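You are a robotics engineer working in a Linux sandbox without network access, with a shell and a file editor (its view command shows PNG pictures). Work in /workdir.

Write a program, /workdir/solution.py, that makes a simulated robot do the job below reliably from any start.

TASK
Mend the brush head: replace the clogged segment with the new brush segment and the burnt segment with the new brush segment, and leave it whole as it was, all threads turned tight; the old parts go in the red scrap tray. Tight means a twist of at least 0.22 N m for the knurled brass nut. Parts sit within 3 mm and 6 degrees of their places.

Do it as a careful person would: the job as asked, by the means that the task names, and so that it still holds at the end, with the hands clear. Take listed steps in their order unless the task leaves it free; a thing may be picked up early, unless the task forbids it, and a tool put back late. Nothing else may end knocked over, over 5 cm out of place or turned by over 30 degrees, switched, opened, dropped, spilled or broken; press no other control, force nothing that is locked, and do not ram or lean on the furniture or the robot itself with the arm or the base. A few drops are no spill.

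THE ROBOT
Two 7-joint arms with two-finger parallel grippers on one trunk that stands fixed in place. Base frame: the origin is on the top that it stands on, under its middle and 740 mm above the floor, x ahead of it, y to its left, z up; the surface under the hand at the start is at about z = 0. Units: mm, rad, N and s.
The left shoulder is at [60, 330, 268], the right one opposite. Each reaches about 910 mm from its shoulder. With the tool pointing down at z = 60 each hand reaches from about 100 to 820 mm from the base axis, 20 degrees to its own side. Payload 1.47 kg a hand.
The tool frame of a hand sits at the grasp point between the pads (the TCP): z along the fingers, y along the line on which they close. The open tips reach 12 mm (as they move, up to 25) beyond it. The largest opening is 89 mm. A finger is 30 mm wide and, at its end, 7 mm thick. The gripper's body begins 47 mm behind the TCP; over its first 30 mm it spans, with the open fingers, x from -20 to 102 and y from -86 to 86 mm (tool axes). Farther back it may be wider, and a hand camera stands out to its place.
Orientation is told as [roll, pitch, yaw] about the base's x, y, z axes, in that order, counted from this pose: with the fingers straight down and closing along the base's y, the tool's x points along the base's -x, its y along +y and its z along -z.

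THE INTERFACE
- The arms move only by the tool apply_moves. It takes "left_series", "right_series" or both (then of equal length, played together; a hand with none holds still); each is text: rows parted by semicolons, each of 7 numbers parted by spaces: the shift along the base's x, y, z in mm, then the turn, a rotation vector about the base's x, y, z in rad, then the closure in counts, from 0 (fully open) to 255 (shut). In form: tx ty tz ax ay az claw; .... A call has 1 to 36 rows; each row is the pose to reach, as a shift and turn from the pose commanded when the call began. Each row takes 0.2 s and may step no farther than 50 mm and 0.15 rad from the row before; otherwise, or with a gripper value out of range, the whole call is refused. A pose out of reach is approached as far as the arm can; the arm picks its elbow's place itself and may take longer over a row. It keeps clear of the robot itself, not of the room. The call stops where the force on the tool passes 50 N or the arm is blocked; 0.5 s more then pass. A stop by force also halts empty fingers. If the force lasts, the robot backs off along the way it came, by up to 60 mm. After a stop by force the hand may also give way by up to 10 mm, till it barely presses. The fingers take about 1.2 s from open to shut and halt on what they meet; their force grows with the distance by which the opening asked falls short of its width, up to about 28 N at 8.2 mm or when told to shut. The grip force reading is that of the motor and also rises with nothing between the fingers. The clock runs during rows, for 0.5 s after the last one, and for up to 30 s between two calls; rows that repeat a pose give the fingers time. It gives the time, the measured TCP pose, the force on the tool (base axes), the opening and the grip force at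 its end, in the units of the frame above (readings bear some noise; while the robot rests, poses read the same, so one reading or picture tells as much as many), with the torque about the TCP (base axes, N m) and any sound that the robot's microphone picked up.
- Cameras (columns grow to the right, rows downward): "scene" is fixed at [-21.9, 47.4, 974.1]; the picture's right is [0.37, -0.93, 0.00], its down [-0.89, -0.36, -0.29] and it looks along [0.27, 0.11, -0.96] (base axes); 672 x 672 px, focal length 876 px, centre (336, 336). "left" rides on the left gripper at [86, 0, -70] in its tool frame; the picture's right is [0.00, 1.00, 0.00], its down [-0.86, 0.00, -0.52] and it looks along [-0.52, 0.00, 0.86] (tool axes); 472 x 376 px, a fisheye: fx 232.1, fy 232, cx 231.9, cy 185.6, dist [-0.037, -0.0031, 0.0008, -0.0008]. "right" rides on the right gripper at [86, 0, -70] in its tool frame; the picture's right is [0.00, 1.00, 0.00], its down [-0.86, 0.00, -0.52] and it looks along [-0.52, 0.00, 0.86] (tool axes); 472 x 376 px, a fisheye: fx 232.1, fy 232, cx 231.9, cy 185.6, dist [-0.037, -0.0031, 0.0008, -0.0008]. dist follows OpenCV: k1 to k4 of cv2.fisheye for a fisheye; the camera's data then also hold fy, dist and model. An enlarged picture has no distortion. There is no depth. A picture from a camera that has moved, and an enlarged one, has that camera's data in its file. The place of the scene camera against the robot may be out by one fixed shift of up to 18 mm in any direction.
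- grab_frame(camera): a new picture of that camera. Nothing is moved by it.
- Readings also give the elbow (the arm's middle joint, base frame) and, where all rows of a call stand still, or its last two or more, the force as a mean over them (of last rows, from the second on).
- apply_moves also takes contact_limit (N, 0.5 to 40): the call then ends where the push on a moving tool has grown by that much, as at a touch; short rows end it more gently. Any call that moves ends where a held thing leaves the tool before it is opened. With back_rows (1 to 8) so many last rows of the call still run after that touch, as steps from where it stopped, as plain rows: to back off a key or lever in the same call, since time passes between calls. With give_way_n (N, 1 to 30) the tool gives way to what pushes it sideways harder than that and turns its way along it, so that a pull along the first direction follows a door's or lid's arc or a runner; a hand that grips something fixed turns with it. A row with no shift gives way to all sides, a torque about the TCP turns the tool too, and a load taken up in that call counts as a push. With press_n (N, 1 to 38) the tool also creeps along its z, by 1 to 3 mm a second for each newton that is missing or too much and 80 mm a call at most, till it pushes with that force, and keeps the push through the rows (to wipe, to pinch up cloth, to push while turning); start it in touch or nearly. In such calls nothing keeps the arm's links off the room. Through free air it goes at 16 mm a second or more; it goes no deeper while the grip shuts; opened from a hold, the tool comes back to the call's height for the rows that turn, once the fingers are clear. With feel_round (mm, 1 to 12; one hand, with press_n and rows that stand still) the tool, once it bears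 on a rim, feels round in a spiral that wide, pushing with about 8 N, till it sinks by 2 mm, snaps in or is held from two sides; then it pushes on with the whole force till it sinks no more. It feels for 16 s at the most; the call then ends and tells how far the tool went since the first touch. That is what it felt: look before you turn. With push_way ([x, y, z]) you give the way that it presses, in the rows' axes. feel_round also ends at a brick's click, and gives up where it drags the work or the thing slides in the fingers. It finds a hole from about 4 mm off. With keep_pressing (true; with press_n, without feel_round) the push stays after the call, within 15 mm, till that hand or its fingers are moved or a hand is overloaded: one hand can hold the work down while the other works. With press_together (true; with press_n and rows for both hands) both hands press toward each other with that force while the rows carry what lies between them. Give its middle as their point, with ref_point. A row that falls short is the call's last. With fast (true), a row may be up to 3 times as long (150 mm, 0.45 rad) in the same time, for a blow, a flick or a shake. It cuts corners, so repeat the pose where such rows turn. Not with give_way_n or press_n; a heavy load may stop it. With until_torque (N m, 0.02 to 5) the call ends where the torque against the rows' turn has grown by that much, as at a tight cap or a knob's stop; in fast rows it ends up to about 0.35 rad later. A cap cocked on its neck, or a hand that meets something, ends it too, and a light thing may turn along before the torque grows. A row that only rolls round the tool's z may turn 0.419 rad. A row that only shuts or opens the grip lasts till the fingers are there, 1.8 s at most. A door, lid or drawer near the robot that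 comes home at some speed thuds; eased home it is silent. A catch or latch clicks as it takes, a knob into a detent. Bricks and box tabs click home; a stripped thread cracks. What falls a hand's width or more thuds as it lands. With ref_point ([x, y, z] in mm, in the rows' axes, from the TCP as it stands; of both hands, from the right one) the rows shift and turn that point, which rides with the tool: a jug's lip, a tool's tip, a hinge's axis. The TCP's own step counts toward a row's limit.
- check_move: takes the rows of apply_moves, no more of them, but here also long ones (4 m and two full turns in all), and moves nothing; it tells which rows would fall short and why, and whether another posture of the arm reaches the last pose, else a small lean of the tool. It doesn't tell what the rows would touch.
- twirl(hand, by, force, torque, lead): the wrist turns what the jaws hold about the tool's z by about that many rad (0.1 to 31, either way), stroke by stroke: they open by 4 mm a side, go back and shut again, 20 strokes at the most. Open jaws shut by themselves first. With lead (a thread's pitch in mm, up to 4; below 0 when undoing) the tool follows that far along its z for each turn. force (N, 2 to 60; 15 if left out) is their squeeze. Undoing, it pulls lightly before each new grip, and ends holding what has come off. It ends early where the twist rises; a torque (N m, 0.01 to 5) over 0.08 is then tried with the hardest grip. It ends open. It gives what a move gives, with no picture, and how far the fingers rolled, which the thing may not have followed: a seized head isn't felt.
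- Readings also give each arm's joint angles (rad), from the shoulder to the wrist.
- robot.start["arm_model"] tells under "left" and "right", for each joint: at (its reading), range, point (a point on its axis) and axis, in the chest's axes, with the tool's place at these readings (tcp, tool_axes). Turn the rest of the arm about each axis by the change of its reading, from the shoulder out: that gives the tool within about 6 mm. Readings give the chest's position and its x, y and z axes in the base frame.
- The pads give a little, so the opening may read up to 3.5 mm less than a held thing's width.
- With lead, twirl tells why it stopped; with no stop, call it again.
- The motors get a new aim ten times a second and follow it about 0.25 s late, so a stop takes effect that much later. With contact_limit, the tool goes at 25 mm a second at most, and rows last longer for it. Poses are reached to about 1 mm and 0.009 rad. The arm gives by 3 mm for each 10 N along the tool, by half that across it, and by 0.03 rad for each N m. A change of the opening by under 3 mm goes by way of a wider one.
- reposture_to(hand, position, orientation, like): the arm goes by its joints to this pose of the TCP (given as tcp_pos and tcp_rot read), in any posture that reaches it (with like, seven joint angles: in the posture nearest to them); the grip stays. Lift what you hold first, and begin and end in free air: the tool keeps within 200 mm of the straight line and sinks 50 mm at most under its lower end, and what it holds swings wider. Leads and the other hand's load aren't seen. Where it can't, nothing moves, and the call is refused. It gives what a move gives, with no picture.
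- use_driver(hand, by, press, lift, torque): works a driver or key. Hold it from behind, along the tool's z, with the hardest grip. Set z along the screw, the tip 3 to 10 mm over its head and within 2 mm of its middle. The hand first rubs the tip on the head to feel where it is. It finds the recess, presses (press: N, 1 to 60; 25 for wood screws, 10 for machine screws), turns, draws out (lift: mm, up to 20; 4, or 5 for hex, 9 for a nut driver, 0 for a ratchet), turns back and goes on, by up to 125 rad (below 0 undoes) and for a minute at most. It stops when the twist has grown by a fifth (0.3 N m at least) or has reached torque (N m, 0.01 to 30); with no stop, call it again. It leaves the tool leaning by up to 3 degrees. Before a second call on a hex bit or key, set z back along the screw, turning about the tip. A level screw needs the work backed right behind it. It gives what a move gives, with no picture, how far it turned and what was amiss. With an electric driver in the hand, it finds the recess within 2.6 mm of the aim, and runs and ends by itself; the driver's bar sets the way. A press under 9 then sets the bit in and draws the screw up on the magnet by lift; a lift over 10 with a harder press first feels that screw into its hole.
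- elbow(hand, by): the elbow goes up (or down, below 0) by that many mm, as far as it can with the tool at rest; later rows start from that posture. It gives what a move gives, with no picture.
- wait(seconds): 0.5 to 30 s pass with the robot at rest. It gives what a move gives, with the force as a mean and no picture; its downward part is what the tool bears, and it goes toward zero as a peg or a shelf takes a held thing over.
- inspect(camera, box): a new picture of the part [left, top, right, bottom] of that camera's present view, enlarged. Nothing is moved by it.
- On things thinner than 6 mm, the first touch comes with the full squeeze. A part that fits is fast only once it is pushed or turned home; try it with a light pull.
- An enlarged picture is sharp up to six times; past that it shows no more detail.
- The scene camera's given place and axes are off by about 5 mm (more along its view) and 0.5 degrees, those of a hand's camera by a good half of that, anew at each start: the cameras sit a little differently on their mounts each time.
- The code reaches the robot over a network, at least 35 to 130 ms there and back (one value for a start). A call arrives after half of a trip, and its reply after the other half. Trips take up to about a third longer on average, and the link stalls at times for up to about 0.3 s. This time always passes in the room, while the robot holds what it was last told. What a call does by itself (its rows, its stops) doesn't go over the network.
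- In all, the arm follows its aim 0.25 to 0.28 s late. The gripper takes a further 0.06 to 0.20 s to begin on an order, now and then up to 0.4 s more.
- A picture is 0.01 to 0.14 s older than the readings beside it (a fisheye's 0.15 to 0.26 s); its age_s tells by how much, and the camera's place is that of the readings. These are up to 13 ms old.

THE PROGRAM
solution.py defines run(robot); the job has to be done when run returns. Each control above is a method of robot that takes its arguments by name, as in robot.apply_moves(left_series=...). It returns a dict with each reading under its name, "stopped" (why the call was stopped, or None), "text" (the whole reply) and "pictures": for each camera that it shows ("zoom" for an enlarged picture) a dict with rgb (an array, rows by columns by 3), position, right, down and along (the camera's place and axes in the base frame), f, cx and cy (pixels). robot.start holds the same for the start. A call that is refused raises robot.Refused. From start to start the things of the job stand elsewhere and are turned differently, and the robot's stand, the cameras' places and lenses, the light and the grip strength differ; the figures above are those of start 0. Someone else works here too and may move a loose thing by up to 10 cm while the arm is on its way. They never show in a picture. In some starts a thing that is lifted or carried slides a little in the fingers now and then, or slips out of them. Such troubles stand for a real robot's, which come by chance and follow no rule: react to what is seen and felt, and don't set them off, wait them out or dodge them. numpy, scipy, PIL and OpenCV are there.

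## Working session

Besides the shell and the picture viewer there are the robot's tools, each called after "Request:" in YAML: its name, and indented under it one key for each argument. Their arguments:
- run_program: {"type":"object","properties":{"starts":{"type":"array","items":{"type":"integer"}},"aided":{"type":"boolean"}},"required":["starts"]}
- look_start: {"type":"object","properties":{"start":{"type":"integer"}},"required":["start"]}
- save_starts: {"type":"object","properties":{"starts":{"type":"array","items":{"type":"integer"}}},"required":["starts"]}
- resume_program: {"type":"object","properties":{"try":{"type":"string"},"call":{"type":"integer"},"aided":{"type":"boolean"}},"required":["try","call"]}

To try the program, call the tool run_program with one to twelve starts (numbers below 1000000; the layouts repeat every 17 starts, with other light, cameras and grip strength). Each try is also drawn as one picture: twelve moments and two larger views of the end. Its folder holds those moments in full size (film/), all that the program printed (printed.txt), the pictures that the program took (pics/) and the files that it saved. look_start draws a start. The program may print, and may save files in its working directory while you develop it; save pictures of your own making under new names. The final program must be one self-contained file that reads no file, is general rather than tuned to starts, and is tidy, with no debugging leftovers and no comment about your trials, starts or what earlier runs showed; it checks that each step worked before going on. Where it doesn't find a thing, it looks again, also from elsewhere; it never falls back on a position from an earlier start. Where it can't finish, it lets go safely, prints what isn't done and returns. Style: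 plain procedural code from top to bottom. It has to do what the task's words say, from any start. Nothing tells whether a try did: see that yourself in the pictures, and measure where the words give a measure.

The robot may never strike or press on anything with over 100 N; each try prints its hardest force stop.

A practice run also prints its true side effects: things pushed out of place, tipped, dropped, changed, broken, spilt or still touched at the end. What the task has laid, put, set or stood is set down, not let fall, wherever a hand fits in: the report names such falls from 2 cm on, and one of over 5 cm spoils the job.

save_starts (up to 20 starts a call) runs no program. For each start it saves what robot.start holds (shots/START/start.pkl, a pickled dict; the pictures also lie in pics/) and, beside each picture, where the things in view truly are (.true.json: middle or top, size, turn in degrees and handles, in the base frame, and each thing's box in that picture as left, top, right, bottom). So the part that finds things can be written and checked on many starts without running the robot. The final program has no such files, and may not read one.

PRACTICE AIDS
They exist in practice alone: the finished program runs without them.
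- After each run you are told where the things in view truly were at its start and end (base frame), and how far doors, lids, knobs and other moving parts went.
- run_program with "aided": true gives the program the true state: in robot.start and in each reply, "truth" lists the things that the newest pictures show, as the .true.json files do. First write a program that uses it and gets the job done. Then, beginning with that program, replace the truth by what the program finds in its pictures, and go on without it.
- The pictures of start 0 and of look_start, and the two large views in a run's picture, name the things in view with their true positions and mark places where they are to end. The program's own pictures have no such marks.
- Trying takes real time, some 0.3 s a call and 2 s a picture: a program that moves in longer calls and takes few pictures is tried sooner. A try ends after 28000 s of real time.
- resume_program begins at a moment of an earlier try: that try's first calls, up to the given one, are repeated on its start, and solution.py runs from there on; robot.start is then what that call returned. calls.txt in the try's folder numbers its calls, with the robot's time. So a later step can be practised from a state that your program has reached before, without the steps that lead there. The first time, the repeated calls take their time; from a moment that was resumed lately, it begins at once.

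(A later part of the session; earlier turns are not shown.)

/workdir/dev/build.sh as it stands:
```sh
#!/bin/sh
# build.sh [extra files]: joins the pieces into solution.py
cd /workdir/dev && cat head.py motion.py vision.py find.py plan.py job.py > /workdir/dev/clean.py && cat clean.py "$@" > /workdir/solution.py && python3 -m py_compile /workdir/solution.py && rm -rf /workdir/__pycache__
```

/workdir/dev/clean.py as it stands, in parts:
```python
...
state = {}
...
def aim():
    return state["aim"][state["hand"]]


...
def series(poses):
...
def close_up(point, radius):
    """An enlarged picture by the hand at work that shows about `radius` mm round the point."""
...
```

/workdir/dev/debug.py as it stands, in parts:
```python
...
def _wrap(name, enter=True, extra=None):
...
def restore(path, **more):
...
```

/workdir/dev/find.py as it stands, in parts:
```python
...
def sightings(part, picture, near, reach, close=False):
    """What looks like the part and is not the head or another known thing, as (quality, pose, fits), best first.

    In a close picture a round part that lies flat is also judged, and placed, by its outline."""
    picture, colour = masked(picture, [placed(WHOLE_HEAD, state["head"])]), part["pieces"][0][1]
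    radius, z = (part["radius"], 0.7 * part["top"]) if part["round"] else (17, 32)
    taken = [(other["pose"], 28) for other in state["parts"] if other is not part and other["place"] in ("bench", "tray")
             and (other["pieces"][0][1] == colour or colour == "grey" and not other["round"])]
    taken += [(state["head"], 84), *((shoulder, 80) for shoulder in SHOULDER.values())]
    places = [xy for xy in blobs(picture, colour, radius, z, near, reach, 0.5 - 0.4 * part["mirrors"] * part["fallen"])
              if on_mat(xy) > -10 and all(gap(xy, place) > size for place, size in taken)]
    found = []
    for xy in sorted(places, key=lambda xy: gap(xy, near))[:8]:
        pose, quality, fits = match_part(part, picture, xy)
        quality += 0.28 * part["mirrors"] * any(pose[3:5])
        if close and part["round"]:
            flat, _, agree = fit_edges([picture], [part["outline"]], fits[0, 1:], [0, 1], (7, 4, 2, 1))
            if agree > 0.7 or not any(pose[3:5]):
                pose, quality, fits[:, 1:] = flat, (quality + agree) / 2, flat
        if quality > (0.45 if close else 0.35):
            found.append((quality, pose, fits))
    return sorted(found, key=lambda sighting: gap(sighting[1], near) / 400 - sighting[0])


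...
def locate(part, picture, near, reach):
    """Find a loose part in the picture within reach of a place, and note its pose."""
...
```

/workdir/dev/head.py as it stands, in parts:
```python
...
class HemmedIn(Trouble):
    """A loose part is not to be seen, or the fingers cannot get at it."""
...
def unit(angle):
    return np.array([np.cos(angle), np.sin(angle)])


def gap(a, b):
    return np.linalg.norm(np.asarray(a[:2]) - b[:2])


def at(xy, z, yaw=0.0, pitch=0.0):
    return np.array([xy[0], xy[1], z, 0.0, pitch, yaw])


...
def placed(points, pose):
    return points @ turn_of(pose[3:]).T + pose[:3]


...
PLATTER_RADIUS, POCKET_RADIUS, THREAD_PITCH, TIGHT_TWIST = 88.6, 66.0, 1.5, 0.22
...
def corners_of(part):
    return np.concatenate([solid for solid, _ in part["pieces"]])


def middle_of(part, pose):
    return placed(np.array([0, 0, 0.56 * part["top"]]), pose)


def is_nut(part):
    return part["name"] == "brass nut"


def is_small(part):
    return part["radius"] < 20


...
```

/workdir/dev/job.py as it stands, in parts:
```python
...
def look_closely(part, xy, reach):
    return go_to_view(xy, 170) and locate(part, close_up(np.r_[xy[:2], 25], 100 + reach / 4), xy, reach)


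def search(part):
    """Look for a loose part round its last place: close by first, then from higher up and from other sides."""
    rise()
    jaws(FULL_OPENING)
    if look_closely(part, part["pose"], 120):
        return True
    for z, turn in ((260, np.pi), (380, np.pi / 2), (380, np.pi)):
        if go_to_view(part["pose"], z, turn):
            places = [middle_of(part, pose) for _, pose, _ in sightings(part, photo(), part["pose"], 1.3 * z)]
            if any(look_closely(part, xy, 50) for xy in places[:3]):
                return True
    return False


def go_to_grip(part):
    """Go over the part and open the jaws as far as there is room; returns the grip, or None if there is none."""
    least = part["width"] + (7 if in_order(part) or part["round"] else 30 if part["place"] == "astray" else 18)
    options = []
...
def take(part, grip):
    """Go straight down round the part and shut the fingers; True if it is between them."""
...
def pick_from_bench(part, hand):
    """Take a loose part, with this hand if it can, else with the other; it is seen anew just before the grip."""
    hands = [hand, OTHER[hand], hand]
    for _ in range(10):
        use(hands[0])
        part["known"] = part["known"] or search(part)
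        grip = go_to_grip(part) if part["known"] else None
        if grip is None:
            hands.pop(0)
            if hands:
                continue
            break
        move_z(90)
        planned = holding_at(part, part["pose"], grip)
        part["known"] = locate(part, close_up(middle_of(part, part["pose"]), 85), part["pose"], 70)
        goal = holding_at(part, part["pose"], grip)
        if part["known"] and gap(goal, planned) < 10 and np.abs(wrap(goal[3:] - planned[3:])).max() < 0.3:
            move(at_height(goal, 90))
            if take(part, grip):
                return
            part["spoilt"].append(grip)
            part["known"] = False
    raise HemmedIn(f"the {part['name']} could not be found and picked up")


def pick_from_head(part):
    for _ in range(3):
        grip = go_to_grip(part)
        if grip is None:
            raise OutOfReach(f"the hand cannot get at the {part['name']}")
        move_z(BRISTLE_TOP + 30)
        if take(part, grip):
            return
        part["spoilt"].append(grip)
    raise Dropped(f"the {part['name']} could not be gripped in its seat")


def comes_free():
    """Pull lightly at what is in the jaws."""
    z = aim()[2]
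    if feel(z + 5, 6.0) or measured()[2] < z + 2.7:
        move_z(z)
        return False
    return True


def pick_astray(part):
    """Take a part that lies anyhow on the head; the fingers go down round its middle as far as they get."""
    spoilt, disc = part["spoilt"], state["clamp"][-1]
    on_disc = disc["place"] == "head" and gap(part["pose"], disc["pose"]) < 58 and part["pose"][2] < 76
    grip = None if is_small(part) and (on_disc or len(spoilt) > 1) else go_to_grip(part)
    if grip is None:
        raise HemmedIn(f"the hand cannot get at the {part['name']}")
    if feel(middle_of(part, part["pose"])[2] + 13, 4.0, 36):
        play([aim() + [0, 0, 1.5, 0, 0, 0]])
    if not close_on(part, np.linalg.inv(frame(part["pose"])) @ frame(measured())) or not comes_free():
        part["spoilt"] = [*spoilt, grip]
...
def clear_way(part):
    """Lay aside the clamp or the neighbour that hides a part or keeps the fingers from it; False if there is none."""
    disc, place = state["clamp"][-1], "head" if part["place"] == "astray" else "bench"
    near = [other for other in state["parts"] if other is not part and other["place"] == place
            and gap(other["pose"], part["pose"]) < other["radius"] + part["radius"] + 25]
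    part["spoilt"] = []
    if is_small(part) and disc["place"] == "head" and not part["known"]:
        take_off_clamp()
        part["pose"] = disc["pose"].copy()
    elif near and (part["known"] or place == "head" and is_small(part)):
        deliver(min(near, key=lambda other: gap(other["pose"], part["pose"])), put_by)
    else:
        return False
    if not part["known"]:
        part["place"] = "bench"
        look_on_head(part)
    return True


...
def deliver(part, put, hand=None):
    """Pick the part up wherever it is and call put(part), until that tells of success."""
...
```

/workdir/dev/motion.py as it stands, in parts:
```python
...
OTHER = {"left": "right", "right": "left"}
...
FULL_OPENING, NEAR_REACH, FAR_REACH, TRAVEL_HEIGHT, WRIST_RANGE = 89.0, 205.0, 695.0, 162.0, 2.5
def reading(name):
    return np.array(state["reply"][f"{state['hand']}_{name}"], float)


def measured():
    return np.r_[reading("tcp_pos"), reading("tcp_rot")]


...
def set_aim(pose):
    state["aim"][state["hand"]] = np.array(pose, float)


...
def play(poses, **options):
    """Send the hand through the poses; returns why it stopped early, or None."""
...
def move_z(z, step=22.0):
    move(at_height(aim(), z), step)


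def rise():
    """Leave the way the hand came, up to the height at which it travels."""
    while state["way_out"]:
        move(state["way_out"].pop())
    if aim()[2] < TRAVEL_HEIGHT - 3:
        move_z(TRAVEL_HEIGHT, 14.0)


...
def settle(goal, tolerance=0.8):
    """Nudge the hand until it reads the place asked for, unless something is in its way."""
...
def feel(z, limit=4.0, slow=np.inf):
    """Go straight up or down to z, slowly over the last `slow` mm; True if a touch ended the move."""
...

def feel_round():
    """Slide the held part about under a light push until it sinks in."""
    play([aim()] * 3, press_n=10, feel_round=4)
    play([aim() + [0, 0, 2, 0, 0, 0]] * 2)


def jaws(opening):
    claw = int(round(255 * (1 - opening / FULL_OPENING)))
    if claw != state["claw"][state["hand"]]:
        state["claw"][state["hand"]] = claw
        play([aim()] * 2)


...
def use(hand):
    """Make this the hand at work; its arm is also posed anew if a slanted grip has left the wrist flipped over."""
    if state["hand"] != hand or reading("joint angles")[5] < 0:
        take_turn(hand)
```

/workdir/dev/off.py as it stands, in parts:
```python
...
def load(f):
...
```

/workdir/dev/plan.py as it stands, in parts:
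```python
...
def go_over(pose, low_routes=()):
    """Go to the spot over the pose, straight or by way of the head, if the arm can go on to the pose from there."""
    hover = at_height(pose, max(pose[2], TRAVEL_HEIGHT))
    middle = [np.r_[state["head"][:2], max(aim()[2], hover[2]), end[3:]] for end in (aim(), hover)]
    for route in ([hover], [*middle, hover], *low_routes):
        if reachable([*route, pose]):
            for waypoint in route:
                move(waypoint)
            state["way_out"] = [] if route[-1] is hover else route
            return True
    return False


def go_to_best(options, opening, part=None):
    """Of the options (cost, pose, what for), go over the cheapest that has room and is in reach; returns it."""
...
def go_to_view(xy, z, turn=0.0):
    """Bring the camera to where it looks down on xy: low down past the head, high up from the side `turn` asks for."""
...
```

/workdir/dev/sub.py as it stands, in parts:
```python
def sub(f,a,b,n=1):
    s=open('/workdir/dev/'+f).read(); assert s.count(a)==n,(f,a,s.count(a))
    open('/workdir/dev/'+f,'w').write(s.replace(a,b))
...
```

```bash
cd /workdir; cat runs/038_start102/printed.txt; grep -n "reposture\|elbow" runs/038_start102/calls.txt | cut -c1-220; cat dev/debug.py; cat dev/drops.py
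```

```text
Taking up a new posture, as the right hand cannot reach where it has to go.
Taking up a new posture, as the right hand cannot reach where it has to go.
Taking up a new posture, as the right hand cannot reach where it has to go.
Taking up a new posture, as the right hand cannot reach where it has to go.
The nut is tight, with a twist of 0.36 N m.
3:3 5.3 s reposture_to
6:6 12.8 s reposture_to
197:197 380.3 s reposture_to
200:200 385.2 s reposture_to
377:377 705.7 s reposture_to
378:378 710.8 s reposture_to


# ================================================================ DEBUG (development only)
import pickle, traceback, time as _time
_log = open('log.txt', 'w'); _D = {'depth': 0, 'n': 0, 'truth': None}
def R1(x, n=1): return np.round(np.array(x, float), n).tolist()
def fmt(v):
    if isinstance(v, dict): return v.get('name') or ('pic' if 'rgb' in v else 'dict')
    if isinstance(v, np.ndarray) and v.size == 6: return '[%.1f %.1f %.1f | %.2f %.2f %.2f]' % tuple(v)
    if isinstance(v, np.ndarray) and v.size < 6: return str(R1(v))
    if isinstance(v, np.ndarray): return 'arr'
    if isinstance(v, (float, np.floating)): return '%.2f' % v
    if isinstance(v, (list, tuple)): return '(' + ', '.join(fmt(x) for x in v) + ')' if len(v) < 7 else 'list%d' % len(v)
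    if callable(v): return getattr(v, '__name__', 'fn')
    return str(v)
def log(*a):
    _log.write('%5.0f %s%s\n' % (state['reply']['time'], ' ' * _D['depth'], ' '.join(fmt(x) for x in a))); _log.flush()
def _wrap(name, enter=True, extra=None):
    f = globals()[name]
    def g(*a, **k):
        if enter: log('>', name, *a); _D['depth'] += 1
        try: r = f(*a, **k)
        except Exception as e:
            if enter: _D['depth'] -= 1
            log('!', name, type(e).__name__, str(e)[:200]); raise
        if enter: _D['depth'] -= 1
        if not enter: log(name, *(extra(a, r) if extra else [*a, '->', r]))
        elif r is not None or extra: log('<', name, r, *(extra(a, r) if extra else []))
        return r
    g.__name__ = name; globals()[name] = g
def _truth(name, near):
    key = {'brass nut': 'nut', 'washer': 'washer', 'clamp disc': 'disc', 'tray': 'tray'}.get(name, 'segment')
    T = [t for t in (_D['truth'] or []) if key in t['name'] and 'centre' in t]
    if not T: return ''
    t = min(T, key=lambda t: gap(t['centre'], near)); c = np.array(t['centre'][:2]); yaw = np.radians(t.get('yaw', 0))
    if key == 'segment': c = c + 6 * unit(yaw)
    return 'TRUE-err %s z%.1f dyaw %.1f' % (R1(near[:2] - c), t['centre'][2], np.degrees(wrap(near[5] - yaw)))
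for _n in ('take_turn', 'survey', 'search', 'pick_from_bench', 'pick_from_head', 'lay_aside', 'scrap', 'seat_segment', 'put_on_stud', 'undo_nut',
           'start_nut', 'tighten_nut', 'lower', 'measure_pockets', 'check_segments', 'sits', 'look_on_head', 'clear_way', 'follow_tray', 'stand_back', 'centre_over_stud', 'go_after', 'pick_astray'): _wrap(_n)
_wrap('feel', False, lambda a, r: [*a, '->', r, 'z', measured()[2], 'F', reading('ft_force'), 'op', float(reading('opening'))])
_wrap('feel_round', False, lambda a, r: [measured()])
_wrap('close_on', False, lambda a, r: [a[0], r, 'op', float(reading('opening')), measured(), 'wrist', wrist(measured())])
_wrap('let_go', False, lambda a, r: [*a])
_wrap('locate', False, lambda a, r: [a[0], r, a[0]['pose'], _truth(a[0]['name'], a[0]['pose'])])
_wrap('sightings', False, lambda a, r: ['match', [(s[0], s[1]) for s in r]])
_wrap('find_tray', False, lambda a, r: [r, _truth('tray', r) if r is not None else ''])
_wrap('fit_edges', False, lambda a, r: [a[1][0][1], a[2], '->', r[0], 'agree', r[2], '' if r[1] is None else R1(r[1], 3)])
_wrap('go_to_best', False, lambda a, r: [len(a[0]), '->', r[0], '' if r[0] is None else 'wrist %.1f span %.0f' % (wrist(r[0]), span(r[0]))])
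_wrap('turn_nut', False, lambda a, r: [a[1], '->', str(r)[:80], 'z', a[0]['pose'][2], 'tq', float(reading('wrist_torque')[2]), 'F', reading('ft_force'), 'wrist', wrist(aim())])
_wrap('twist', False, lambda a, r: [r, 'wrist', wrist(aim()), _nut_yaw()])
def _nut_yaw():
    if 'truth' not in state['robot'].start: return ''
    r = state['robot'].r.inspect(camera=state['hand'], box=[212, 210, 252, 250])
    return [t['yaw'] for t in r['truth'] if 'nut' in t['name']]
_wrap('name_segments', False, lambda a, r: [r, state['head']])
_wrap('find_on_head', False, lambda a, r: [a[0], r, _truth(a[0]['name'], np.r_[r, 0, 0, 0]) if r is not None else [(t['name'], t['centre']) for t in _D['truth'] or [] if a[0]['name'].split()[-1] in t['name']]])
_wrap('find_head', False, lambda a, r: [r])
class _Proxy:
    def __init__(s, r): s.r = r; s.start = r.start; s.Refused = r.Refused
    def __getattr__(s, name):
        def call(**k):
            try: r = getattr(s.r, name)(**k)
            except s.r.Refused as e:
                log('REFUSED', name, str(e)[:300]); raise
            if name in ('grab_frame', 'inspect'):
                _D['n'] += 1; _D['truth'] = r.get('truth'); h = k['camera'] if k['camera'] != 'scene' else state['hand']
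                tag = next((f.name for f in traceback.extract_stack()[::-1] if f.name not in ('call', 'photo', 'close_up', 'g', '<listcomp>', 'look_at_head')), '')
                log('pic', _D['n'], tag); q = state['reply']
                pickle.dump(dict(pic=list(r['pictures'].values())[0], hand=h, pose=np.r_[q[h + '_tcp_pos'], q[h + '_tcp_rot']], op=q[h + '_opening'], truth=r.get('truth'),
                                 mount=state['mount'], head=state.get('head'), tray=state.get('tray'), parts=state['parts'], state={k: v for k, v in state.items() if k not in ('robot', 'reply')}), open('s%03d_%s.pkl' % (_D['n'], tag), 'wb'))
            elif name == 'check_move':
                if 'fall short' in r['text']: log('check_move:', __import__('re').sub(r'(, \d+)+(, \d+)', r'..\2', r['text'])[:130].replace('\n', '|'))
            else:
                t = r['text']; head = t[:t.find('time:')] if 'time:' in t else t[:200]
                if r['stopped'] and not ('changed by as much' in r['stopped'] or 'torque grew' in r['stopped']) or 'feel_round' in k or 'sound' in t.lower() or 'out of reach' in t or 'heard' in t:
                    log('REPLY', name, {a: b for a, b in k.items() if 'series' not in a}.__repr__(), 'stopped=', r['stopped'], '|', ' / '.join(l for l in t.split('\n') if not l.startswith(('left', 'right', 'chest', 'time', 'stopped in')))[:420])
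            return r
        return call
def restore(path, **more):
    import glob
    d = pickle.load(open(glob.glob('/workdir/runs/' + path + '*')[0], 'rb')); aims = state['aim']
    if 'state' in d: state.update(d['state'])
    else: state.update(head=d['head'], tray=d['tray'], mount=d['mount'], parts=d['parts'], hand=d['hand'], main=d['hand'], map_centre=d['head'][:2], margin=np.full((281, 281), 200.0))
    state['aim'] = aims; state.update(more)
    rb = state['robot']; rb.start = {**rb.start, 'pictures': {h: rb.r.grab_frame(camera=h)['pictures'][h] for h in SHOULDER}}
    state['gains'] = {'scene': np.ones(3), **{h: white_balance(p['rgb']) for h, p in rb.start['pictures'].items()}}
    for q in state['parts']: q.update(KINDS[q['name']]); q['scores'] = 0.0
    state['claw'] = {h: int(round(255 * (1 - state['reply'][h + '_opening'] / 89))) for h in SHOULDER}
    if state['held']: state['claw'][state['hand']] = 255
    return {p['name'] + str(sum(q['name'] == p['name'] for q in state['parts'][:i]) or ''): p for i, p in enumerate(state['parts'])}
_run = run
def run(robot):
    try: _run(_Proxy(robot))
    except Exception:
        _log.write(traceback.format_exc()); _log.flush(); raise
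    print('sim time %.0f' % state['reply']['time'])
# ---- dev only: lets go of parts at random moments of their way, to exercise the recovery
import os, re
_m = re.search(r'start(\d+)', os.getcwd()); _S = int(_m[1]) if _m else 0
_rng = np.random.default_rng(_S); _C = {'at': None, 'n': {}}
_ODDS = {} if _S < 5000 else {'washer': (1, 0.5, 1, 0.5)} if _S < 6000 else {'washer': (0,), 'brass nut': (0.35, 0.35), 'clamp disc': (0.25, 0.25), 'good segment': (0.25, 0.25), 'clogged segment': (0.25,), 'burnt segment': (0.25,)}
_close_on, _play = close_on, play
def close_on(part, grip):
    r = _close_on(part, grip); _C['at'] = None; _C['fresh'] = r
    return r
def play(poses, **options):
    part = state['held']
    if part and part['place'] == 'hand' and 'press_n' not in options and 'until_torque' not in options:
        if _C.get('fresh'):
            _C['fresh'] = False; k = _C['n'][part['name']] = _C['n'].get(part['name'], -1) + 1; odds = _ODDS.get(part['name'], ())
            if k < len(odds) and _rng.random() < odds[k]: _C['at'] = int(_rng.uniform(4, 16) if _rng.random() < 0.4 else _rng.uniform(14, 48))
        if _C['at'] is not None:
            if _C['at'] >= len(poses): _C['at'] -= len(poses)
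            else:
                k, _C['at'] = _C['at'], None
                if _play(poses[:k + 1], **options): return 'stopped'
                log('FORCED DROP', part, aim(), 'r', gap(aim(), state['head'])); state['held'] = None; jaws(part['pinch'] + 5)
                raise Dropped('dev drop')
    return _play(poses, **options)
```

```bash
cd /workdir; sed -n 150,215p runs/038_start102/calls.txt | tr '\n' ';'; ls runs/038_start102 runs/038_start102/pics | head -60; cd dev; ./build.sh debug.py drops.py; cat lg.sh sum.sh
```

```text
150 308.4 s apply_moves;151 310.8 s apply_moves;152 311.6 s apply_moves;153 313.2 s apply_moves;154 315.4 s apply_moves;155 315.6 s check_move;156 318.8 s apply_moves;157 320.6 s apply_moves;158 325.3 s apply_moves;159 326.7 s apply_moves;160 329.7 s apply_moves;161 331.5 s apply_moves;162 331.6 s check_move;163 331.7 s check_move;164 331.8 s check_move;165 335.2 s apply_moves;166 335.2 s inspect;167 335.7 s check_move;168 335.8 s check_move;169 338.2 s apply_moves;170 340.6 s apply_moves;171 343.0 s apply_moves;172 344.6 s apply_moves;173 346.6 s apply_moves;174 346.6 s inspect;175 348.2 s apply_moves;176 350.2 s apply_moves;177 351.0 s apply_moves;178 351.8 s apply_moves;179 352.6 s apply_moves;180 354.0 s apply_moves;181 356.4 s apply_moves;182 357.4 s apply_moves;183 358.6 s apply_moves;184 359.6 s apply_moves;185 360.7 s apply_moves;186 361.7 s apply_moves;187 362.9 s apply_moves;188 363.9 s apply_moves;189 365.5 s apply_moves;190 365.6 s check_move;191 368.1 s apply_moves;192 369.8 s apply_moves;193 374.2 s apply_moves;194 375.6 s apply_moves;195 378.4 s apply_moves;196 379.4 s apply_moves;197 380.3 s reposture_to;198 380.4 s check_move;199 383.8 s apply_moves;200 385.2 s reposture_to;201 385.6 s check_move;202 393.3 s apply_moves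;203 395.3 s apply_moves;204 397.5 s apply_moves;205 397.6 s inspect;206 399.1 s apply_moves;207 401.9 s apply_moves;208 402.7 s apply_moves;209 404.3 s apply_moves;210 407.3 s apply_moves;211 407.3 s check_move;212 415.1 s apply_moves;213 417.6 s apply_moves;214 419.3 s apply_moves;215 422.2 s apply_moves;runs/038_start102:
calls.txt
film
film.png
pics
printed.txt
solution.py

runs/038_start102/pics:
000_left.json
000_left.png
000_right.json
000_right.png
000_scene.json
000_scene.png
009_right.json
009_right.png
013_right.json
013_right.png
017_zoom.json
017_zoom.png
021_zoom.json
021_zoom.png
025_zoom.json
025_zoom.png
126_zoom.json
126_zoom.png
146_zoom.json
146_zoom.png
153_zoom.json
153_zoom.png
166_zoom.json
166_zoom.png
200_zoom.json
200_zoom.png
209_zoom.json
209_zoom.png
243_zoom.json
243_zoom.png
255_zoom.json
255_zoom.png
264_zoom.json
264_zoom.png
270_zoom.json
270_zoom.png
281_zoom.json
281_zoom.png
296_zoom.json
296_zoom.png
302_zoom.json
302_zoom.png
326_zoom.json
326_zoom.png
331_zoom.json
331_zoom.png
341_zoom.json
341_zoom.png
422_zoom.json
422_zoom.png
432_zoom.json
#!/bin/sh
# lg.sh run [from time] [to time]
awk -v a=${2:-0} -v b=${3:-99999} '$1>=a && $1<=b' /workdir/runs/$1/log.txt | grep -vE " pic |< lower|< lay_aside|match|> lower" | sed 's/| 0.00 0.00/|/g; s/| -0.00 0.00/|/g; s/| 0.00 -0.00/|/g; s/| -0.00 -0.00/|/g' | cut -c1-${W:-200}
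#!/bin/sh
# sum.sh batch: the unusual lines of each run's log
for r in /workdir/runs/$1_start*; do echo "== $(basename $r)"; grep -E "FORCED|^ *[0-9]+ ! |find_on_head|close_on.*False|locate.*False|> pick_astray|feel .* 5.00 8 -> True|feel_round \[|go_to_best.*None|Error|< (seat_segment|put_on_stud|start_nut) False|1.57 0.00.*TRUE|force on the tool passed" $r/log.txt | sed 's/| -\?0.00 -\?0.00/|/g' | cut -c1-${W:-130} | head -${N:-14}; done
```

Request:
run_program:
  starts: [102]

```text
start 102: the program ran to its end; ended at 809 s after 442 calls; force stops 0; side effects: none; picture: runs/040_start102/film.png
truly, at the start (base frame, mm): brush segment middle [142.0, 244.0, 26.0], turned -51.0 degrees; brush segment middle [317.0, 220.0, 72.0], turned -30.0 degrees; brush segment middle [317.0, 280.0, 72.0], turned 30.0 degrees; brush segment middle [265.0, 310.0, 72.0], turned 90.0 degrees; brush segment middle [300.0, 116.0, 26.0], turned 34.0 degrees; brush segment middle [213.0, 220.0, 72.0], turned -150.0 degrees; clamp disc middle [265.0, 250.0, 63.0], turned -90.0 degrees; steel washer middle [265.0, 250.0, 76.0], turned -90.0 degrees; knurled brass nut middle [265.0, 250.0, 88.0], turned -90.0 degrees; clogged segment middle [265.0, 190.0, 72.0], turned -90.0 degrees; burnt segment middle [213.0, 280.0, 72.0], turned 150.0 degrees; red scrap tray top [283.0, 413.0, 4.0], turned -107.0 degrees; leaflet middle [498.0, 189.0, 133.0], turned -89.0 degrees; scrap tray middle [283.0, 413.0, 18.0], turned -107.0 degrees; thread paste tin middle [535.0, -220.0, 35.0], turned -95.0 degrees
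truly, at the end (base frame, mm): brush segment middle [213.0, 280.0, 72.0], turned 151.0 degrees; brush segment middle [317.0, 220.0, 72.0], turned -29.0 degrees; brush segment middle [317.0, 280.0, 72.0], turned 31.0 degrees; brush segment middle [265.0, 310.0, 72.0], turned 91.0 degrees; brush segment middle [265.0, 190.0, 72.0], turned -89.0 degrees; brush segment middle [213.0, 220.0, 72.0], turned -149.0 degrees; clamp disc middle [265.0, 250.0, 63.0], turned -79.0 degrees; steel washer middle [264.0, 250.0, 76.0], turned -139.0 degrees; knurled brass nut middle [265.0, 250.0, 88.0], turned 162.0 degrees; clogged segment middle [295.0, 454.0, 30.0], turned -105.0 degrees; burnt segment middle [272.0, 377.0, 30.0], turned -108.0 degrees; red scrap tray top [283.0, 413.0, 4.0], turned -107.0 degrees; scrap tray middle [283.0, 413.0, 18.0], turned -107.0 degrees; leaflet middle [498.0, 189.0, 133.0], turned -89.0 degrees
The nut is tight, with a twist of 0.34 N m.
sim time 809
```

```bash
cd /workdir; W=190 dev/lg.sh 040_start102 320 440
```

```text
  322  go_to_best 24 -> None 
  322  > lay_aside burnt segment left
  325   go_to_best 96 -> [312.4 98.0 47.0 | 2.62] wrist -1.6 span 497
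  331    feel 22.00 4.00 41 -> True z 47.80 F [-0.2, 0.0, 0.5] op 32.10
  336    let_go burnt segment bench [312.4 98.0 0.0 | 2.62]
  336 < scrap True
  336 > pick_from_bench good segment right
  336  > search good segment
  337   check_move: right hand would fall short: row 7.., 14 (row 7: the arm would meet the other arm; short by 16.0 mm and 0.157 rad; no clear postur
  337   check_move: right hand would fall short: row 20.., 28 (row 20: the arm would meet the other arm; short by 15.0 mm and 0.0 rad; no clear postur
  337   check_move: right hand would fall short: row 8.., 14 (row 8: the arm would meet the other arm; short by 3.0 mm and 0.017 rad; no clear posture
  337   check_move: right hand would fall short: row 21.., 28 (row 21: the arm would meet the other arm; short by 3.0 mm and 0.0 rad; no clear posture
  337   check_move: right hand would fall short: row 6.., 14 (row 6: the arm would meet the other arm; short by 28.0 mm and 0.489 rad; no clear postur
  337   check_move: right hand would fall short: row 21.., 28 (row 21: the arm would meet the other arm; short by 4.0 mm and 0.0 rad; no clear posture
  337   check_move: right hand would fall short: row 7.., 14 (row 7: the arm would meet the other arm; short by 8.0 mm and 0.0 rad; no clear posture r
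  337   check_move: right hand would fall short: row 21.., 28 (row 21: the arm would meet the other arm; short by 11.0 mm and 0.0 rad; no clear postur
  342   go_to_best 24 -> [163.7 173.0 170.0 | 8.11] wrist -2.7 span 514
  342   locate good segment True [145.7 239.6 0.0 | 5.37] 
  342  < search True
  342  check_move: right hand would fall short: row 7, 8 (row 7: the arm would meet the other arm; short by 4.0 mm and 0.017 rad; another posture of 
  342  check_move: right hand would fall short: row 21, 22 (row 21: the arm would meet the other arm; short by 4.0 mm and 0.0 rad; another posture of
  347  go_to_best 300 -> [141.7 244.8 60.9 | 0.00 -0.12 2.23] wrist -2.3 span 581
  351  locate good segment True [145.5 238.3 0.0 | 5.37] 
  354  feel 61.41 5.00 8 -> False z 60.40 F [-0.8, 0.6, 0.1] op 41.20
  360  close_on good segment True op 31.70 [141.7 243.1 60.3 | -0.00 -0.12 2.22] wrist -2.35
  360 > seat_segment good segment
  360  > lay_aside good segment right
  367   go_to_best 96 -> [106.7 93.3 60.9 | 0.00 -0.12 2.62] wrist -2.0 span 426
  373    feel 35.91 4.00 41 -> True z 60.50 F [0.6, 0.0, 1.4] op 31.70
  377    let_go good segment bench [112.4 90.0 0.0 | -0.52]
  377 < seat_segment False
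  377 > pick_from_bench good segment right
  388  go_to_best 300 -> [112.4 90.0 47.0 | -0.52] wrist 1.2 span 423
  391  locate good segment True [112.3 90.0 0.0 | 5.76] 
  396  feel 47.50 5.00 8 -> False z 47.80 F [0.2, 0.0, -0.1] op 44.90
  401  close_on good segment True op 31.90 [112.8 90.3 47.0 | -0.53] wrist 1.17
  401 > seat_segment good segment
  419  feel 94.00 3.00 -> True z 104.00 F [-0.2, -0.4, 0.0] op 31.90
  419  fit_edges darkness [214.3 279.2 52.0 | 2.61] -> [214.9 278.5 52.0 | 2.61] agree 0.35 
  423  feel 94.00 8.00 -> True z 102.60 F [0.0, -2.1, -0.5] op 31.90
  423  REPLY apply_moves {'press_n': 10, 'feel_round': 4} stopped= stopped in row 3 (right hand): it sank and bears again, or is held from two sides; the commanded pose is now the measured o
  434  feel_round [205.6 282.6 99.8 | -0.03 0.01 2.62]
  435  feel 94.00 8.00 -> False z 97.70 F [-0.3, -0.4, 6.6] op 31.90
  439  let_go good segment head [207.4 283.2 46.0 | 2.61]
  439 < seat_segment True
  439 > check_segments
```

```bash
cd /workdir/dev; cat > exp8.py <<'E'

def mend(to_do):
    rb = state['robot']
    print(rb.start['text'][:1500])
    state['hand'] = 'right'; state['claw']['right'] = 255
    for dz in (10, 20, 30, 45, 60, 80):
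        print(dz, rb.check_move(**series([aim() + [0,0,dz*s,0,0,0] for s in (0.25,0.5,0.75,1)]))['text'][:400])
def stand_back(): pass
E
./build.sh debug.py exp8.py; python3 - <<'E'
import json
for n in (166,):
    print(json.load(open(f'/workdir/runs/038_start102/pics/{n}_zoom.json')))
E
ls /workdir/runs/038_start102/film
```

```text
{'position': [264.0, 278.8, 169.2], 'right': [1.0, -0.002, -0.0013], 'down': [-0.0011, -0.8559, 0.5171], 'along': [-0.0022, -0.5171, -0.8559], 'f': 762.3, 'cx': 239.2, 'cy': 257.0, 'age_s': 0.175}
00_0s.png
01_27s.png
02_69s.png
03_95s.png
04_141s.png
05_179s.png
06_256s.png
07_319s.png
08_440s.png
09_544s.png
10_719s.png
11_791s.png
```

Request:
resume_program:
  try: "038_start102"
  call: 182

```text
start 102: the program ran to its end; ended at 358 s after 6 calls; force stops 0; side effects: br segment0 is still touched; picture: runs/041_start102/film.png
truly, at the start (base frame, mm): brush segment middle [142.0, 244.0, 26.0], turned -51.0 degrees; brush segment middle [317.0, 220.0, 72.0], turned -30.0 degrees; brush segment middle [317.0, 280.0, 72.0], turned 30.0 degrees; brush segment middle [265.0, 310.0, 72.0], turned 90.0 degrees; brush segment middle [300.0, 116.0, 26.0], turned 34.0 degrees; brush segment middle [213.0, 220.0, 72.0], turned -150.0 degrees; clamp disc middle [265.0, 250.0, 63.0], turned -90.0 degrees; steel washer middle [265.0, 250.0, 76.0], turned -90.0 degrees; knurled brass nut middle [265.0, 250.0, 88.0], turned -90.0 degrees; clogged segment middle [265.0, 190.0, 72.0], turned -90.0 degrees; burnt segment middle [213.0, 280.0, 72.0], turned 150.0 degrees; red scrap tray top [283.0, 413.0, 4.0], turned -107.0 degrees; leaflet middle [498.0, 189.0, 133.0], turned -89.0 degrees; scrap tray middle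 [283.0, 413.0, 18.0], turned -107.0 degrees; thread paste tin middle [535.0, -220.0, 35.0], turned -95.0 degrees
truly, at the end (base frame, mm): brush segment middle [141.0, 243.0, 111.0], turned -51.0 degrees; brush segment middle [317.0, 220.0, 72.0], turned -30.0 degrees; brush segment middle [317.0, 280.0, 72.0], turned 30.0 degrees; brush segment middle [265.0, 310.0, 72.0], turned 90.0 degrees; brush segment middle [265.0, 190.0, 72.0], turned -91.0 degrees; brush segment middle [213.0, 220.0, 72.0], turned -150.0 degrees; clamp disc middle [161.0, -29.0, 9.0], turned -90.0 degrees; steel washer middle [257.0, 25.0, 4.0], turned -150.0 degrees; knurled brass nut middle [208.0, 90.0, 8.0], turned 36.0 degrees; clogged segment middle [302.0, -59.0, 26.0], turned -150.0 degrees; burnt segment middle [318.0, 95.0, 26.0], turned 150.0 degrees; red scrap tray top [283.0, 413.0, 4.0], turned -107.0 degrees; scrap tray middle [283.0, 413.0, 18.0], turned -107.0 degrees; leaflet middle [498.0, 189.0, 133.0], turned -89.0 degrees
time: 357.4
left_tcp_pos: [-359.5, 493.2, 400.2]
left_tcp_rot: [0.002, 0.002, -0.372]
left_ft_force: [-0.1, -0.2, 0.9]
left_wrist_torque: [0.01, -0.01, 0.0]
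left_opening: 88.8
left_grasp_force: 0.0
left_joint angles: [-2.609, -0.068, -0.154, 1.621, -0.009, 1.587, 0.005]
left_elbow: [26.9, 338.2, 564.6]
right_tcp_pos: [141.0, 243.1, 146.2]
right_tcp_rot: [-0.002, -0.119, 2.226]
right_ft_force: [-0.2, 0.4, -0.5]
right_wrist_torque: [0.03, 0.01, 0.02]
right_opening: 32.3
right_grasp_force: 27.9
right_joint angles: [1.175, 0.396, 0.258, 1.803, -0.017, 0.873, 2.337]
right_elbow: [106.5, -175.5, 518.2]
right hand out of reach, approached as far as the arm can: row 2 (row 2: the arm would meet the other arm; short by 8.0 mm and 0.0 rad)
right joints allow a turn about the tool's z of: [0.873, -0.349]
chest position: [-0.1, 0.0, 268.1]
chest axes: [[1.0, 0.0, 0.0], [0.0, 1.0, 0.0], [0.0, 0.0, 1.0]]
10 right hand would fall short: row 2, 3, 4 (row 2: the arm would meet the other arm; short by 5.0 mm and 0.0 rad; no clear posture reaches the last pose from here; it does with the tool turned by [-0.157, 0.209, 0.035] rad about the base axes)
20 right hand would fall short: row 1, 2, 3, 4 (row 1: the arm would meet the other arm; short by 5.0 mm and 0.0 rad; no clear posture reaches the last pose from here; it does with the tool turned by [-0.157, 0.209, 0.035] rad about the base axes)
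30 right hand would fall short: row 1, 2, 3, 4 (row 1: the arm would meet the other arm; short by 8.0 mm and 0.0 rad; no clear posture reaches the last pose from here; it does with the tool turned by [-0.157, 0.209, 0.035] rad about the base axes)
45 right hand would fall short: row 1, 2, 3, 4 (row 1: the arm would meet the other arm; short by 11.0 mm and 0.0 rad; no clear posture reaches the last pose from here; it does with the tool turned by [-0.157, 0.209, 0.035] rad about the base axes)
60 right hand would fall short: row 1, 2, 3, 4 (row 1: the arm would meet the other arm; short by 15.0 mm and 0.0 rad; another posture of the arm reaches the last pose)
80 right hand would fall short: row 1, 2, 3, 4 (row 1: the arm would meet the other arm; short by 20.0 mm and 0.0 rad; another posture of the arm reaches the last pose)
sim time 357
```

```bash
cd /workdir; cat dev/exp7.py dev/sub.py; W=150 dev/lg.sh 036_start6005 545 640 | grep -v check_move | head -40; ls runs/036_start6005/*.pkl | sed -n 26,45p | xargs -n1 basename | tr '\n' ' '; grep -n " 5[5-7][0-9]\.[0-9] s" runs/036_start6005/calls.txt | tr '\n' ';'
```

```text
def mend(to_do):
    P=restore('036_start6007/s031'); state['held']=None; jaws(89)
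    h=state['head']
    for az,back,z,pitch in ((1.3,150,170,0),(1.5,150,90,1.0),(2.6,190,70,1.25),(3.3,190,70,1.25)):
        pose=at(h[:2]+back*unit(az),z,az+(np.pi if pitch==0 else 0),pitch)
        if go_over(pose): move(pose); photo(); close_up(np.r_[h[:2]+60*unit(az),20],80); print(az,R1(reading('joint angles'),2))
        else: print('no',az)
        rise()
def stand_back(): pass
def sub(f,a,b,n=1):
    s=open('/workdir/dev/'+f).read(); assert s.count(a)==n,(f,a,s.count(a))
    open('/workdir/dev/'+f,'w').write(s.replace(a,b))
def between(f,a,b,new):
    s=open('/workdir/dev/'+f).read(); i=s.index(a); j=s.index(b,i+1) if b else len(s)
    open('/workdir/dev/'+f,'w').write(s[:i]+new+s[j:])
  546   find_on_head brass nut None ((knurled brass nut, (437.00, 171.00, 8.00)))
  546 > pick_from_bench brass nut left
  546  > search brass nut
  550   go_to_best 24 -> [374.2 246.2 170.0 | 0.44] wrist -2.4 span 325
  550   locate brass nut False [374.2 246.2 0.0 | 0.00] TRUE-err [-62.8, 75.2] z8.0 dyaw 45.0
  560   go_to_best 24 -> [437.7 275.7 260.0 | 3.58] wrist 0.6 span 382
  563   go_to_best 24 -> [435.2 169.9 170.0 | 3.58] wrist 0.8 span 408
  563   fit_edges redness [435.2 170.4 0.0 | 0.00] -> [435.6 170.8 0.0 | 0.00] agree 0.57 
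  563   locate brass nut True [435.6 170.8 0.0 | 0.00] TRUE-err [-1.4, -0.2] z8.0 dyaw 45.0
  563  < search True
  563  go_to_best 80 -> None 
  563  > take_turn right
  570  go_to_best 80 -> None 
  570  > take_turn left
  576  go_to_best 80 -> None 
  576 ! pick_from_bench HemmedIn the brass nut could not be found and picked up
  576 > clear_way brass nut
  576 < clear_way False
  576 > stand_back
s026_look_on_head.pkl s027_look_closely.pkl s028_search.pkl s029_look_closely.pkl 291:291 550.1 s apply_moves;292:292 550.2 s inspect;293:293 550.4 s check_move;294:294 558.1 s apply_moves;295:295 560.5 s apply_moves;296:296 560.6 s grab_frame;297:297 560.8 s check_move;298:298 563.4 s apply_moves;299:299 563.5 s inspect;300:300 563.8 s check_move;301:301 567.2 s apply_moves;302:302 568.8 s reposture_to;303:303 570.3 s reposture_to;304:304 572.0 s reposture_to;305:305 576.2 s reposture_to;
```

```bash
cd /workdir; W=150 dev/lg.sh 036_start6009 360 420 | grep -v check_move | head -20;  grep -n " pic " runs/036_start6009/log.txt | sed -n 20,26p; grep " 3[6-9][0-9]\.[0-9] s" runs/036_start6009/calls.txt | tr '\n' ';'; echo; grep -E "FORCED|find_on_head| pic " runs/030_start5017/log.txt | tail -22 | cut -c1-160; grep -E "FORCED|find_on_head" runs/030_start5022/log.txt | cut -c1-200
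```

```text
  376   find_on_head good segment None list8
  376 > pick_from_bench good segment left
  376  > search good segment
  380   go_to_best 24 -> [165.6 -66.8 170.0 | 0.07] wrist -1.8 span 411
  380   locate good segment True [192.6 -83.1 16.0 | 0.00 1.56 5.63] TRUE-err [-19.7, 15.6] z17.0 dyaw 90.5
  380  < search True
  380  go_to_best 11 -> None 
  380  > take_turn right
  389  go_to_best 11 -> None 
  389  > take_turn left
  395  go_to_best 11 -> None 
  395 ! pick_from_bench HemmedIn the good segment could not be found and picked up
  395 > clear_way good segment
  395 < clear_way False
  395 > stand_back
160:  369   pic 20 look_on_head
161:  376   pic 21 look_on_head
166:  380   pic 22 look_closely
188 360.2 s apply_moves;189 361.8 s apply_moves;190 361.9 s inspect;191 361.9 s check_move;192 368.9 s apply_moves;193 369.0 s inspect;194 369.1 s check_move;195 375.8 s apply_moves;196 375.9 s inspect;197 376.9 s check_move;198 379.5 s apply_moves;199 379.5 s inspect;200 380.3 s check_move;201 383.6 s apply_moves;202 388.1 s reposture_to;203 389.4 s reposture_to;204 390.7 s reposture_to;205 394.8 s reposture_to;
  280   pic 21 look_closely
  290   pic 22 search
  293   pic 23 search
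  299   pic 24 search
  333   pic 25 measure_pockets
  340   pic 26 look_on_head
  348   pic 27 look_on_head
  355   pic 28 look_on_head
  355   find_on_head washer None ((steel washer, (486.00, 77.00, 4.00)))
  360   pic 29 look_closely
  371   pic 30 search
  377   pic 31 search
  381   pic 32 look_closely
  383   pic 33 look_closely
  394   pic 34 search
  400   pic 35 look_closely
  412   pic 36 look_closely
  432   pic 37 look_closely
  442   pic 38 search
  448   pic 39 search
  459   pic 40 search
  463   pic 41 look_closely
  168  FORCED DROP washer [363.2 58.8 162.0 | -0.00 -0.00 2.75] r 1.05
  194   find_on_head washer [334.6, 42.4, 60.8] TRUE-err [0.6, 0.4] z62.0 dyaw -6.0
  254   find_on_head washer None ()
  283   FORCED DROP washer [292.1 -76.6 58.8 | 0.00 0.00 0.39] r 154.02
  319   find_on_head washer None ((steel washer, (291.00, -74.00, 4.00)))
  345  FORCED DROP washer [289.0 -75.2 161.3 | -0.00 0.00 0.39] r 154.22
  378   find_on_head washer None ((steel washer, (296.00, -29.00, 4.00)))
  781   find_on_head brass nut None ((knurled brass nut, (271.00, 97.00, 8.00)))
 1171   find_on_head brass nut None ((knurled brass nut, (269.00, -65.00, 8.00)))
 1710   find_on_head brass nut [338.0, 83.8, 71.0] TRUE-err [-2.0, 0.8] z70.0 dyaw -44.0
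 1798   find_on_head brass nut None ((knurled brass nut, (307.00, 251.00, 16.00)))
 1972   find_on_head washer None ()
```

```bash
cd /workdir/dev; python3 - <<'E'
from sub import *
sub('plan.py','for route in ([hover], [*middle, hover], *low_routes):','for route in (*low_routes, [hover], [*middle, hover]):')
sub('motion.py','''def feel_round():''','''def slide(direction, length):
    """Go level in that direction, by that length or until the hand touches something."""
    play([aim() + at(along * unit(direction), 0) for along in np.arange(3, length + 3, 3)], contact_limit=6.0)
    set_aim(np.r_[measured()[:2], aim()[2:]])


def feel_round():''')
sub('head.py','''def is_nut(part):''','''def outward(xy):
    x, y = xy[:2] - state["head"][:2]
    return np.arctan2(y, x)


def under_rim(part):
    """How far a part on the bench reaches in under the platter."""
    return PLATTER_RADIUS - min(gap(corner, state["head"]) for corner in placed(corners_of(part), part["pose"]))


def is_nut(part):''')
sub('job.py','''            if any(look_closely(part, xy, 50) for xy in places[:3]):
                return True
    return False
''','''            if any(look_closely(part, xy, 50) for xy in places[:3]):
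                return True
    for angle in outward(part["pose"]) + np.arange(6) * np.pi / 3:
        xy = state["head"][:2] + 80 * unit(angle)
        if go_to_view(xy - 45 * unit(angle), 170) and locate(part, close_up(np.r_[xy, 10], 80), xy, 55):
            return True
    return False
''')
sub('job.py','''            if take(part, grip):
                return
            part["spoilt"].append(grip)
            part["known"] = False
    raise HemmedIn(f"the {part['name']} could not be found and picked up")
''','''            if take(part, grip):
                if under_rim(part) > -2:
                    slide(outward(middle_of(part, part["pose"])), under_rim(part) + 6)
                return
            part["spoilt"].append(grip)
            part["known"] = False
    raise HemmedIn(f"the {part['name']} could not be found and picked up")


def pull_clear(part):
    """Pinch a part under the platter's rim and draw it out on the mat; False if neither hand can get there.

    The fingers come from outside: upright if the part sticks out far enough, else nearly level."""
    middle = middle_of(part, part["pose"])
    across = placed(corners_of(part), part["pose"])[:, :2] @ unit(outward(middle) + np.pi / 2)
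    opening, options = min(np.ptp(across) + 18, FULL_OPENING), []
    for turn in np.linspace(-0.9, 0.9, 9):
        way = outward(middle) + turn
        options.append((2 + 2 * abs(turn), at(middle[:2] + 65 * unit(way), 25.5, way, 1.15), (way, 57)))
        if gap(middle, state["head"]) > 82 and abs(turn) < 0.5:
            options.append((3 * abs(turn), at(middle[:2] + 36 * unit(way), 26.5, way + np.pi), (way, 36)))
    for hand in (state["main"], OTHER[state["main"]]):
        use(hand)
        pose, stroke = go_to_best(options, opening, part)
        if pose is not None:
            jaws(opening)
            move_z(90)
            feel(pose[2], 5.0, 8)
            settle(pose, 0.6)
            slide(stroke[0] + np.pi, stroke[1])
            jaws(0)
            slide(stroke[0], 60)
            jaws(opening)
            rise()
            part.update(known=False, fallen=True, pose=at(middle[:2] + 60 * unit(stroke[0]), 0))
            return True
    return False
''')
sub('job.py','''    part["spoilt"] = []
    if is_small(part) and disc''','''    part["spoilt"] = []
    if place == "bench" and part["known"] and under_rim(part) > -12 and pull_clear(part):
        return True
    if is_small(part) and disc''')
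sub('find.py','''taken += [(state["head"], 84),''','''taken += [(state["head"], 68 if close and not part["worn"] else 84),''')
E
cat >> debug.py <<'E'
_wrap('pull_clear')
_wrap('slide', False, lambda a, r: [*a, '->', measured(), 'r', gap(measured(), state['head']), 'F', reading('ft_force'), 'op', float(reading('opening'))])
E
cat > exp8.py <<'E'

def mend(to_do):
    P = restore(RES); state['held'] = None
    part = P[NAME]; part['known'] = False
    deliver(part, put_by)
E
cat > expa.py <<'E'
RES, NAME = '036_start6005/s029', 'brass nut'
E
./build.sh debug.py exp8.py expa.py; grep -n "" /workdir/runs/036_start6009/log.txt | sed -n 140,152p | cut -c1-150; python3 - <<'E'
import pickle,glob
d=pickle.load(open(glob.glob('/workdir/runs/036_start6009/s022*')[0],'rb'))
print([(p['name'],p['place']) for p in d['parts']])
E
```

```text
140:  329 < scrap True
141:  329 > pick_from_bench good segment left
142:  329  > search good segment
143:  336   go_to_best 24 -> [164.3 -66.9 170.0 | 0.00 0.00 3.93] wrist 2.1 span 410
144:  336   pic 17 look_closely
145:  336   sightings match ((0.66, [163.0 -66.8 0.0 | 0.00 0.00 4.71]))
146:  336   locate good segment True [163.0 -66.8 0.0 | 0.00 0.00 4.71] TRUE-err [-1.6, -1.9] z26.0 dyaw -5.0
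147:  336  < search True
148:  340  go_to_best 300 -> [163.0 -66.8 47.0 | 0.00 0.00 -1.57] wrist 2.9 span 410
149:  344  pic 18 pick_from_bench
150:  344  sightings match ((0.63, [163.7 -65.8 0.0 | 0.00 0.00 4.84]))
151:  344  locate good segment True [162.9 -66.8 0.0 | 0.00 0.00 4.71] TRUE-err [-1.7, -1.8] z26.0 dyaw -5.0
152:  348  feel 47.50 5.00 8 -> False z 47.60 F [-0.5, 0.2, -0.8] op 45.30
[('good segment', 'bench'), ('good segment', 'bench'), ('good segment', 'head'), ('good segment', 'head'), ('burnt segment', 'head'), ('good segment', 'head'), ('clogged segment', 'tray'), ('good segment', 'head'), ('brass nut', 'bench'), ('washer', 'bench'), ('clamp disc', 'bench')]
```

Request:
resume_program:
  try: "036_start6005"
  call: 299
  aided: true

```text
start 6005: the program ran to its end; ended at 937 s after 187 calls; force stops 0; side effects: none; picture: runs/042_start6005/film.png
truly, at the start (base frame, mm): brush segment middle [269.0, 170.0, 26.0], turned -28.0 degrees; brush segment middle [415.0, 38.0, 72.0], turned -75.0 degrees; brush segment middle [457.0, 80.0, 72.0], turned -15.0 degrees; brush segment middle [442.0, 138.0, 72.0], turned 45.0 degrees; brush segment middle [289.0, -157.0, 26.0], turned 42.0 degrees; brush segment middle [342.0, 111.0, 72.0], turned 165.0 degrees; clamp disc middle [400.0, 95.0, 63.0], turned -135.0 degrees; steel washer middle [400.0, 95.0, 76.0], turned -135.0 degrees; knurled brass nut middle [400.0, 95.0, 88.0], turned -135.0 degrees; clogged segment middle [357.0, 53.0, 72.0], turned -135.0 degrees; burnt segment middle [384.0, 153.0, 72.0], turned 105.0 degrees; red scrap tray top [569.0, 237.0, 4.0], turned -135.0 degrees; leaflet middle [555.0, -61.0, 133.0], turned -131.0 degrees; scrap tray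 middle [569.0, 237.0, 18.0], turned -135.0 degrees
truly, at the end (base frame, mm): brush segment middle [357.0, 53.0, 72.0], turned -135.0 degrees; brush segment middle [415.0, 38.0, 72.0], turned -75.0 degrees; brush segment middle [458.0, 80.0, 72.0], turned -15.0 degrees; brush segment middle [441.0, 138.0, 72.0], turned 45.0 degrees; brush segment middle [384.0, 154.0, 72.0], turned 105.0 degrees; brush segment middle [341.0, 111.0, 72.0], turned 165.0 degrees; clamp disc middle [400.0, 95.0, 63.0], turned -102.0 degrees; steel washer middle [399.0, 95.0, 76.0], turned -160.0 degrees; knurled brass nut middle [448.0, 160.0, 8.0], turned -72.0 degrees; clogged segment middle [559.0, 221.0, 30.0], turned -134.0 degrees; burnt segment middle [609.0, 268.0, 30.0], turned -135.0 degrees; red scrap tray top [582.0, 249.0, 4.0], turned -137.0 degrees; leaflet middle [555.0, -61.0, 133.0], turned -131.0 degrees
Making room, as the brass nut could not be found and picked up.
solution.py:1082: UserWarning: Gimbal lock detected. Setting third angle to zero since it is not possible to uniquely determine all angles.
  goal = holding_at(part, part["pose"], grip)
Making room, as the brass nut could not be found and picked up.
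Making room, as the brass nut could not be found and picked up.
Making room, as the brass nut could not be found and picked up.
Making room, as the brass nut could not be found and picked up.
Making room, as the brass nut could not be found and picked up.
Making room, as the brass nut could not be found and picked up.
Stopped: the brass nut could not be found and picked up. Not done: take off nut, washer and clamp disc; replace the clogged segment; replace the burnt segment; put disc, washer and nut back and turn the nut tight; put the old segments in the scrap tray.
sim time 937
```

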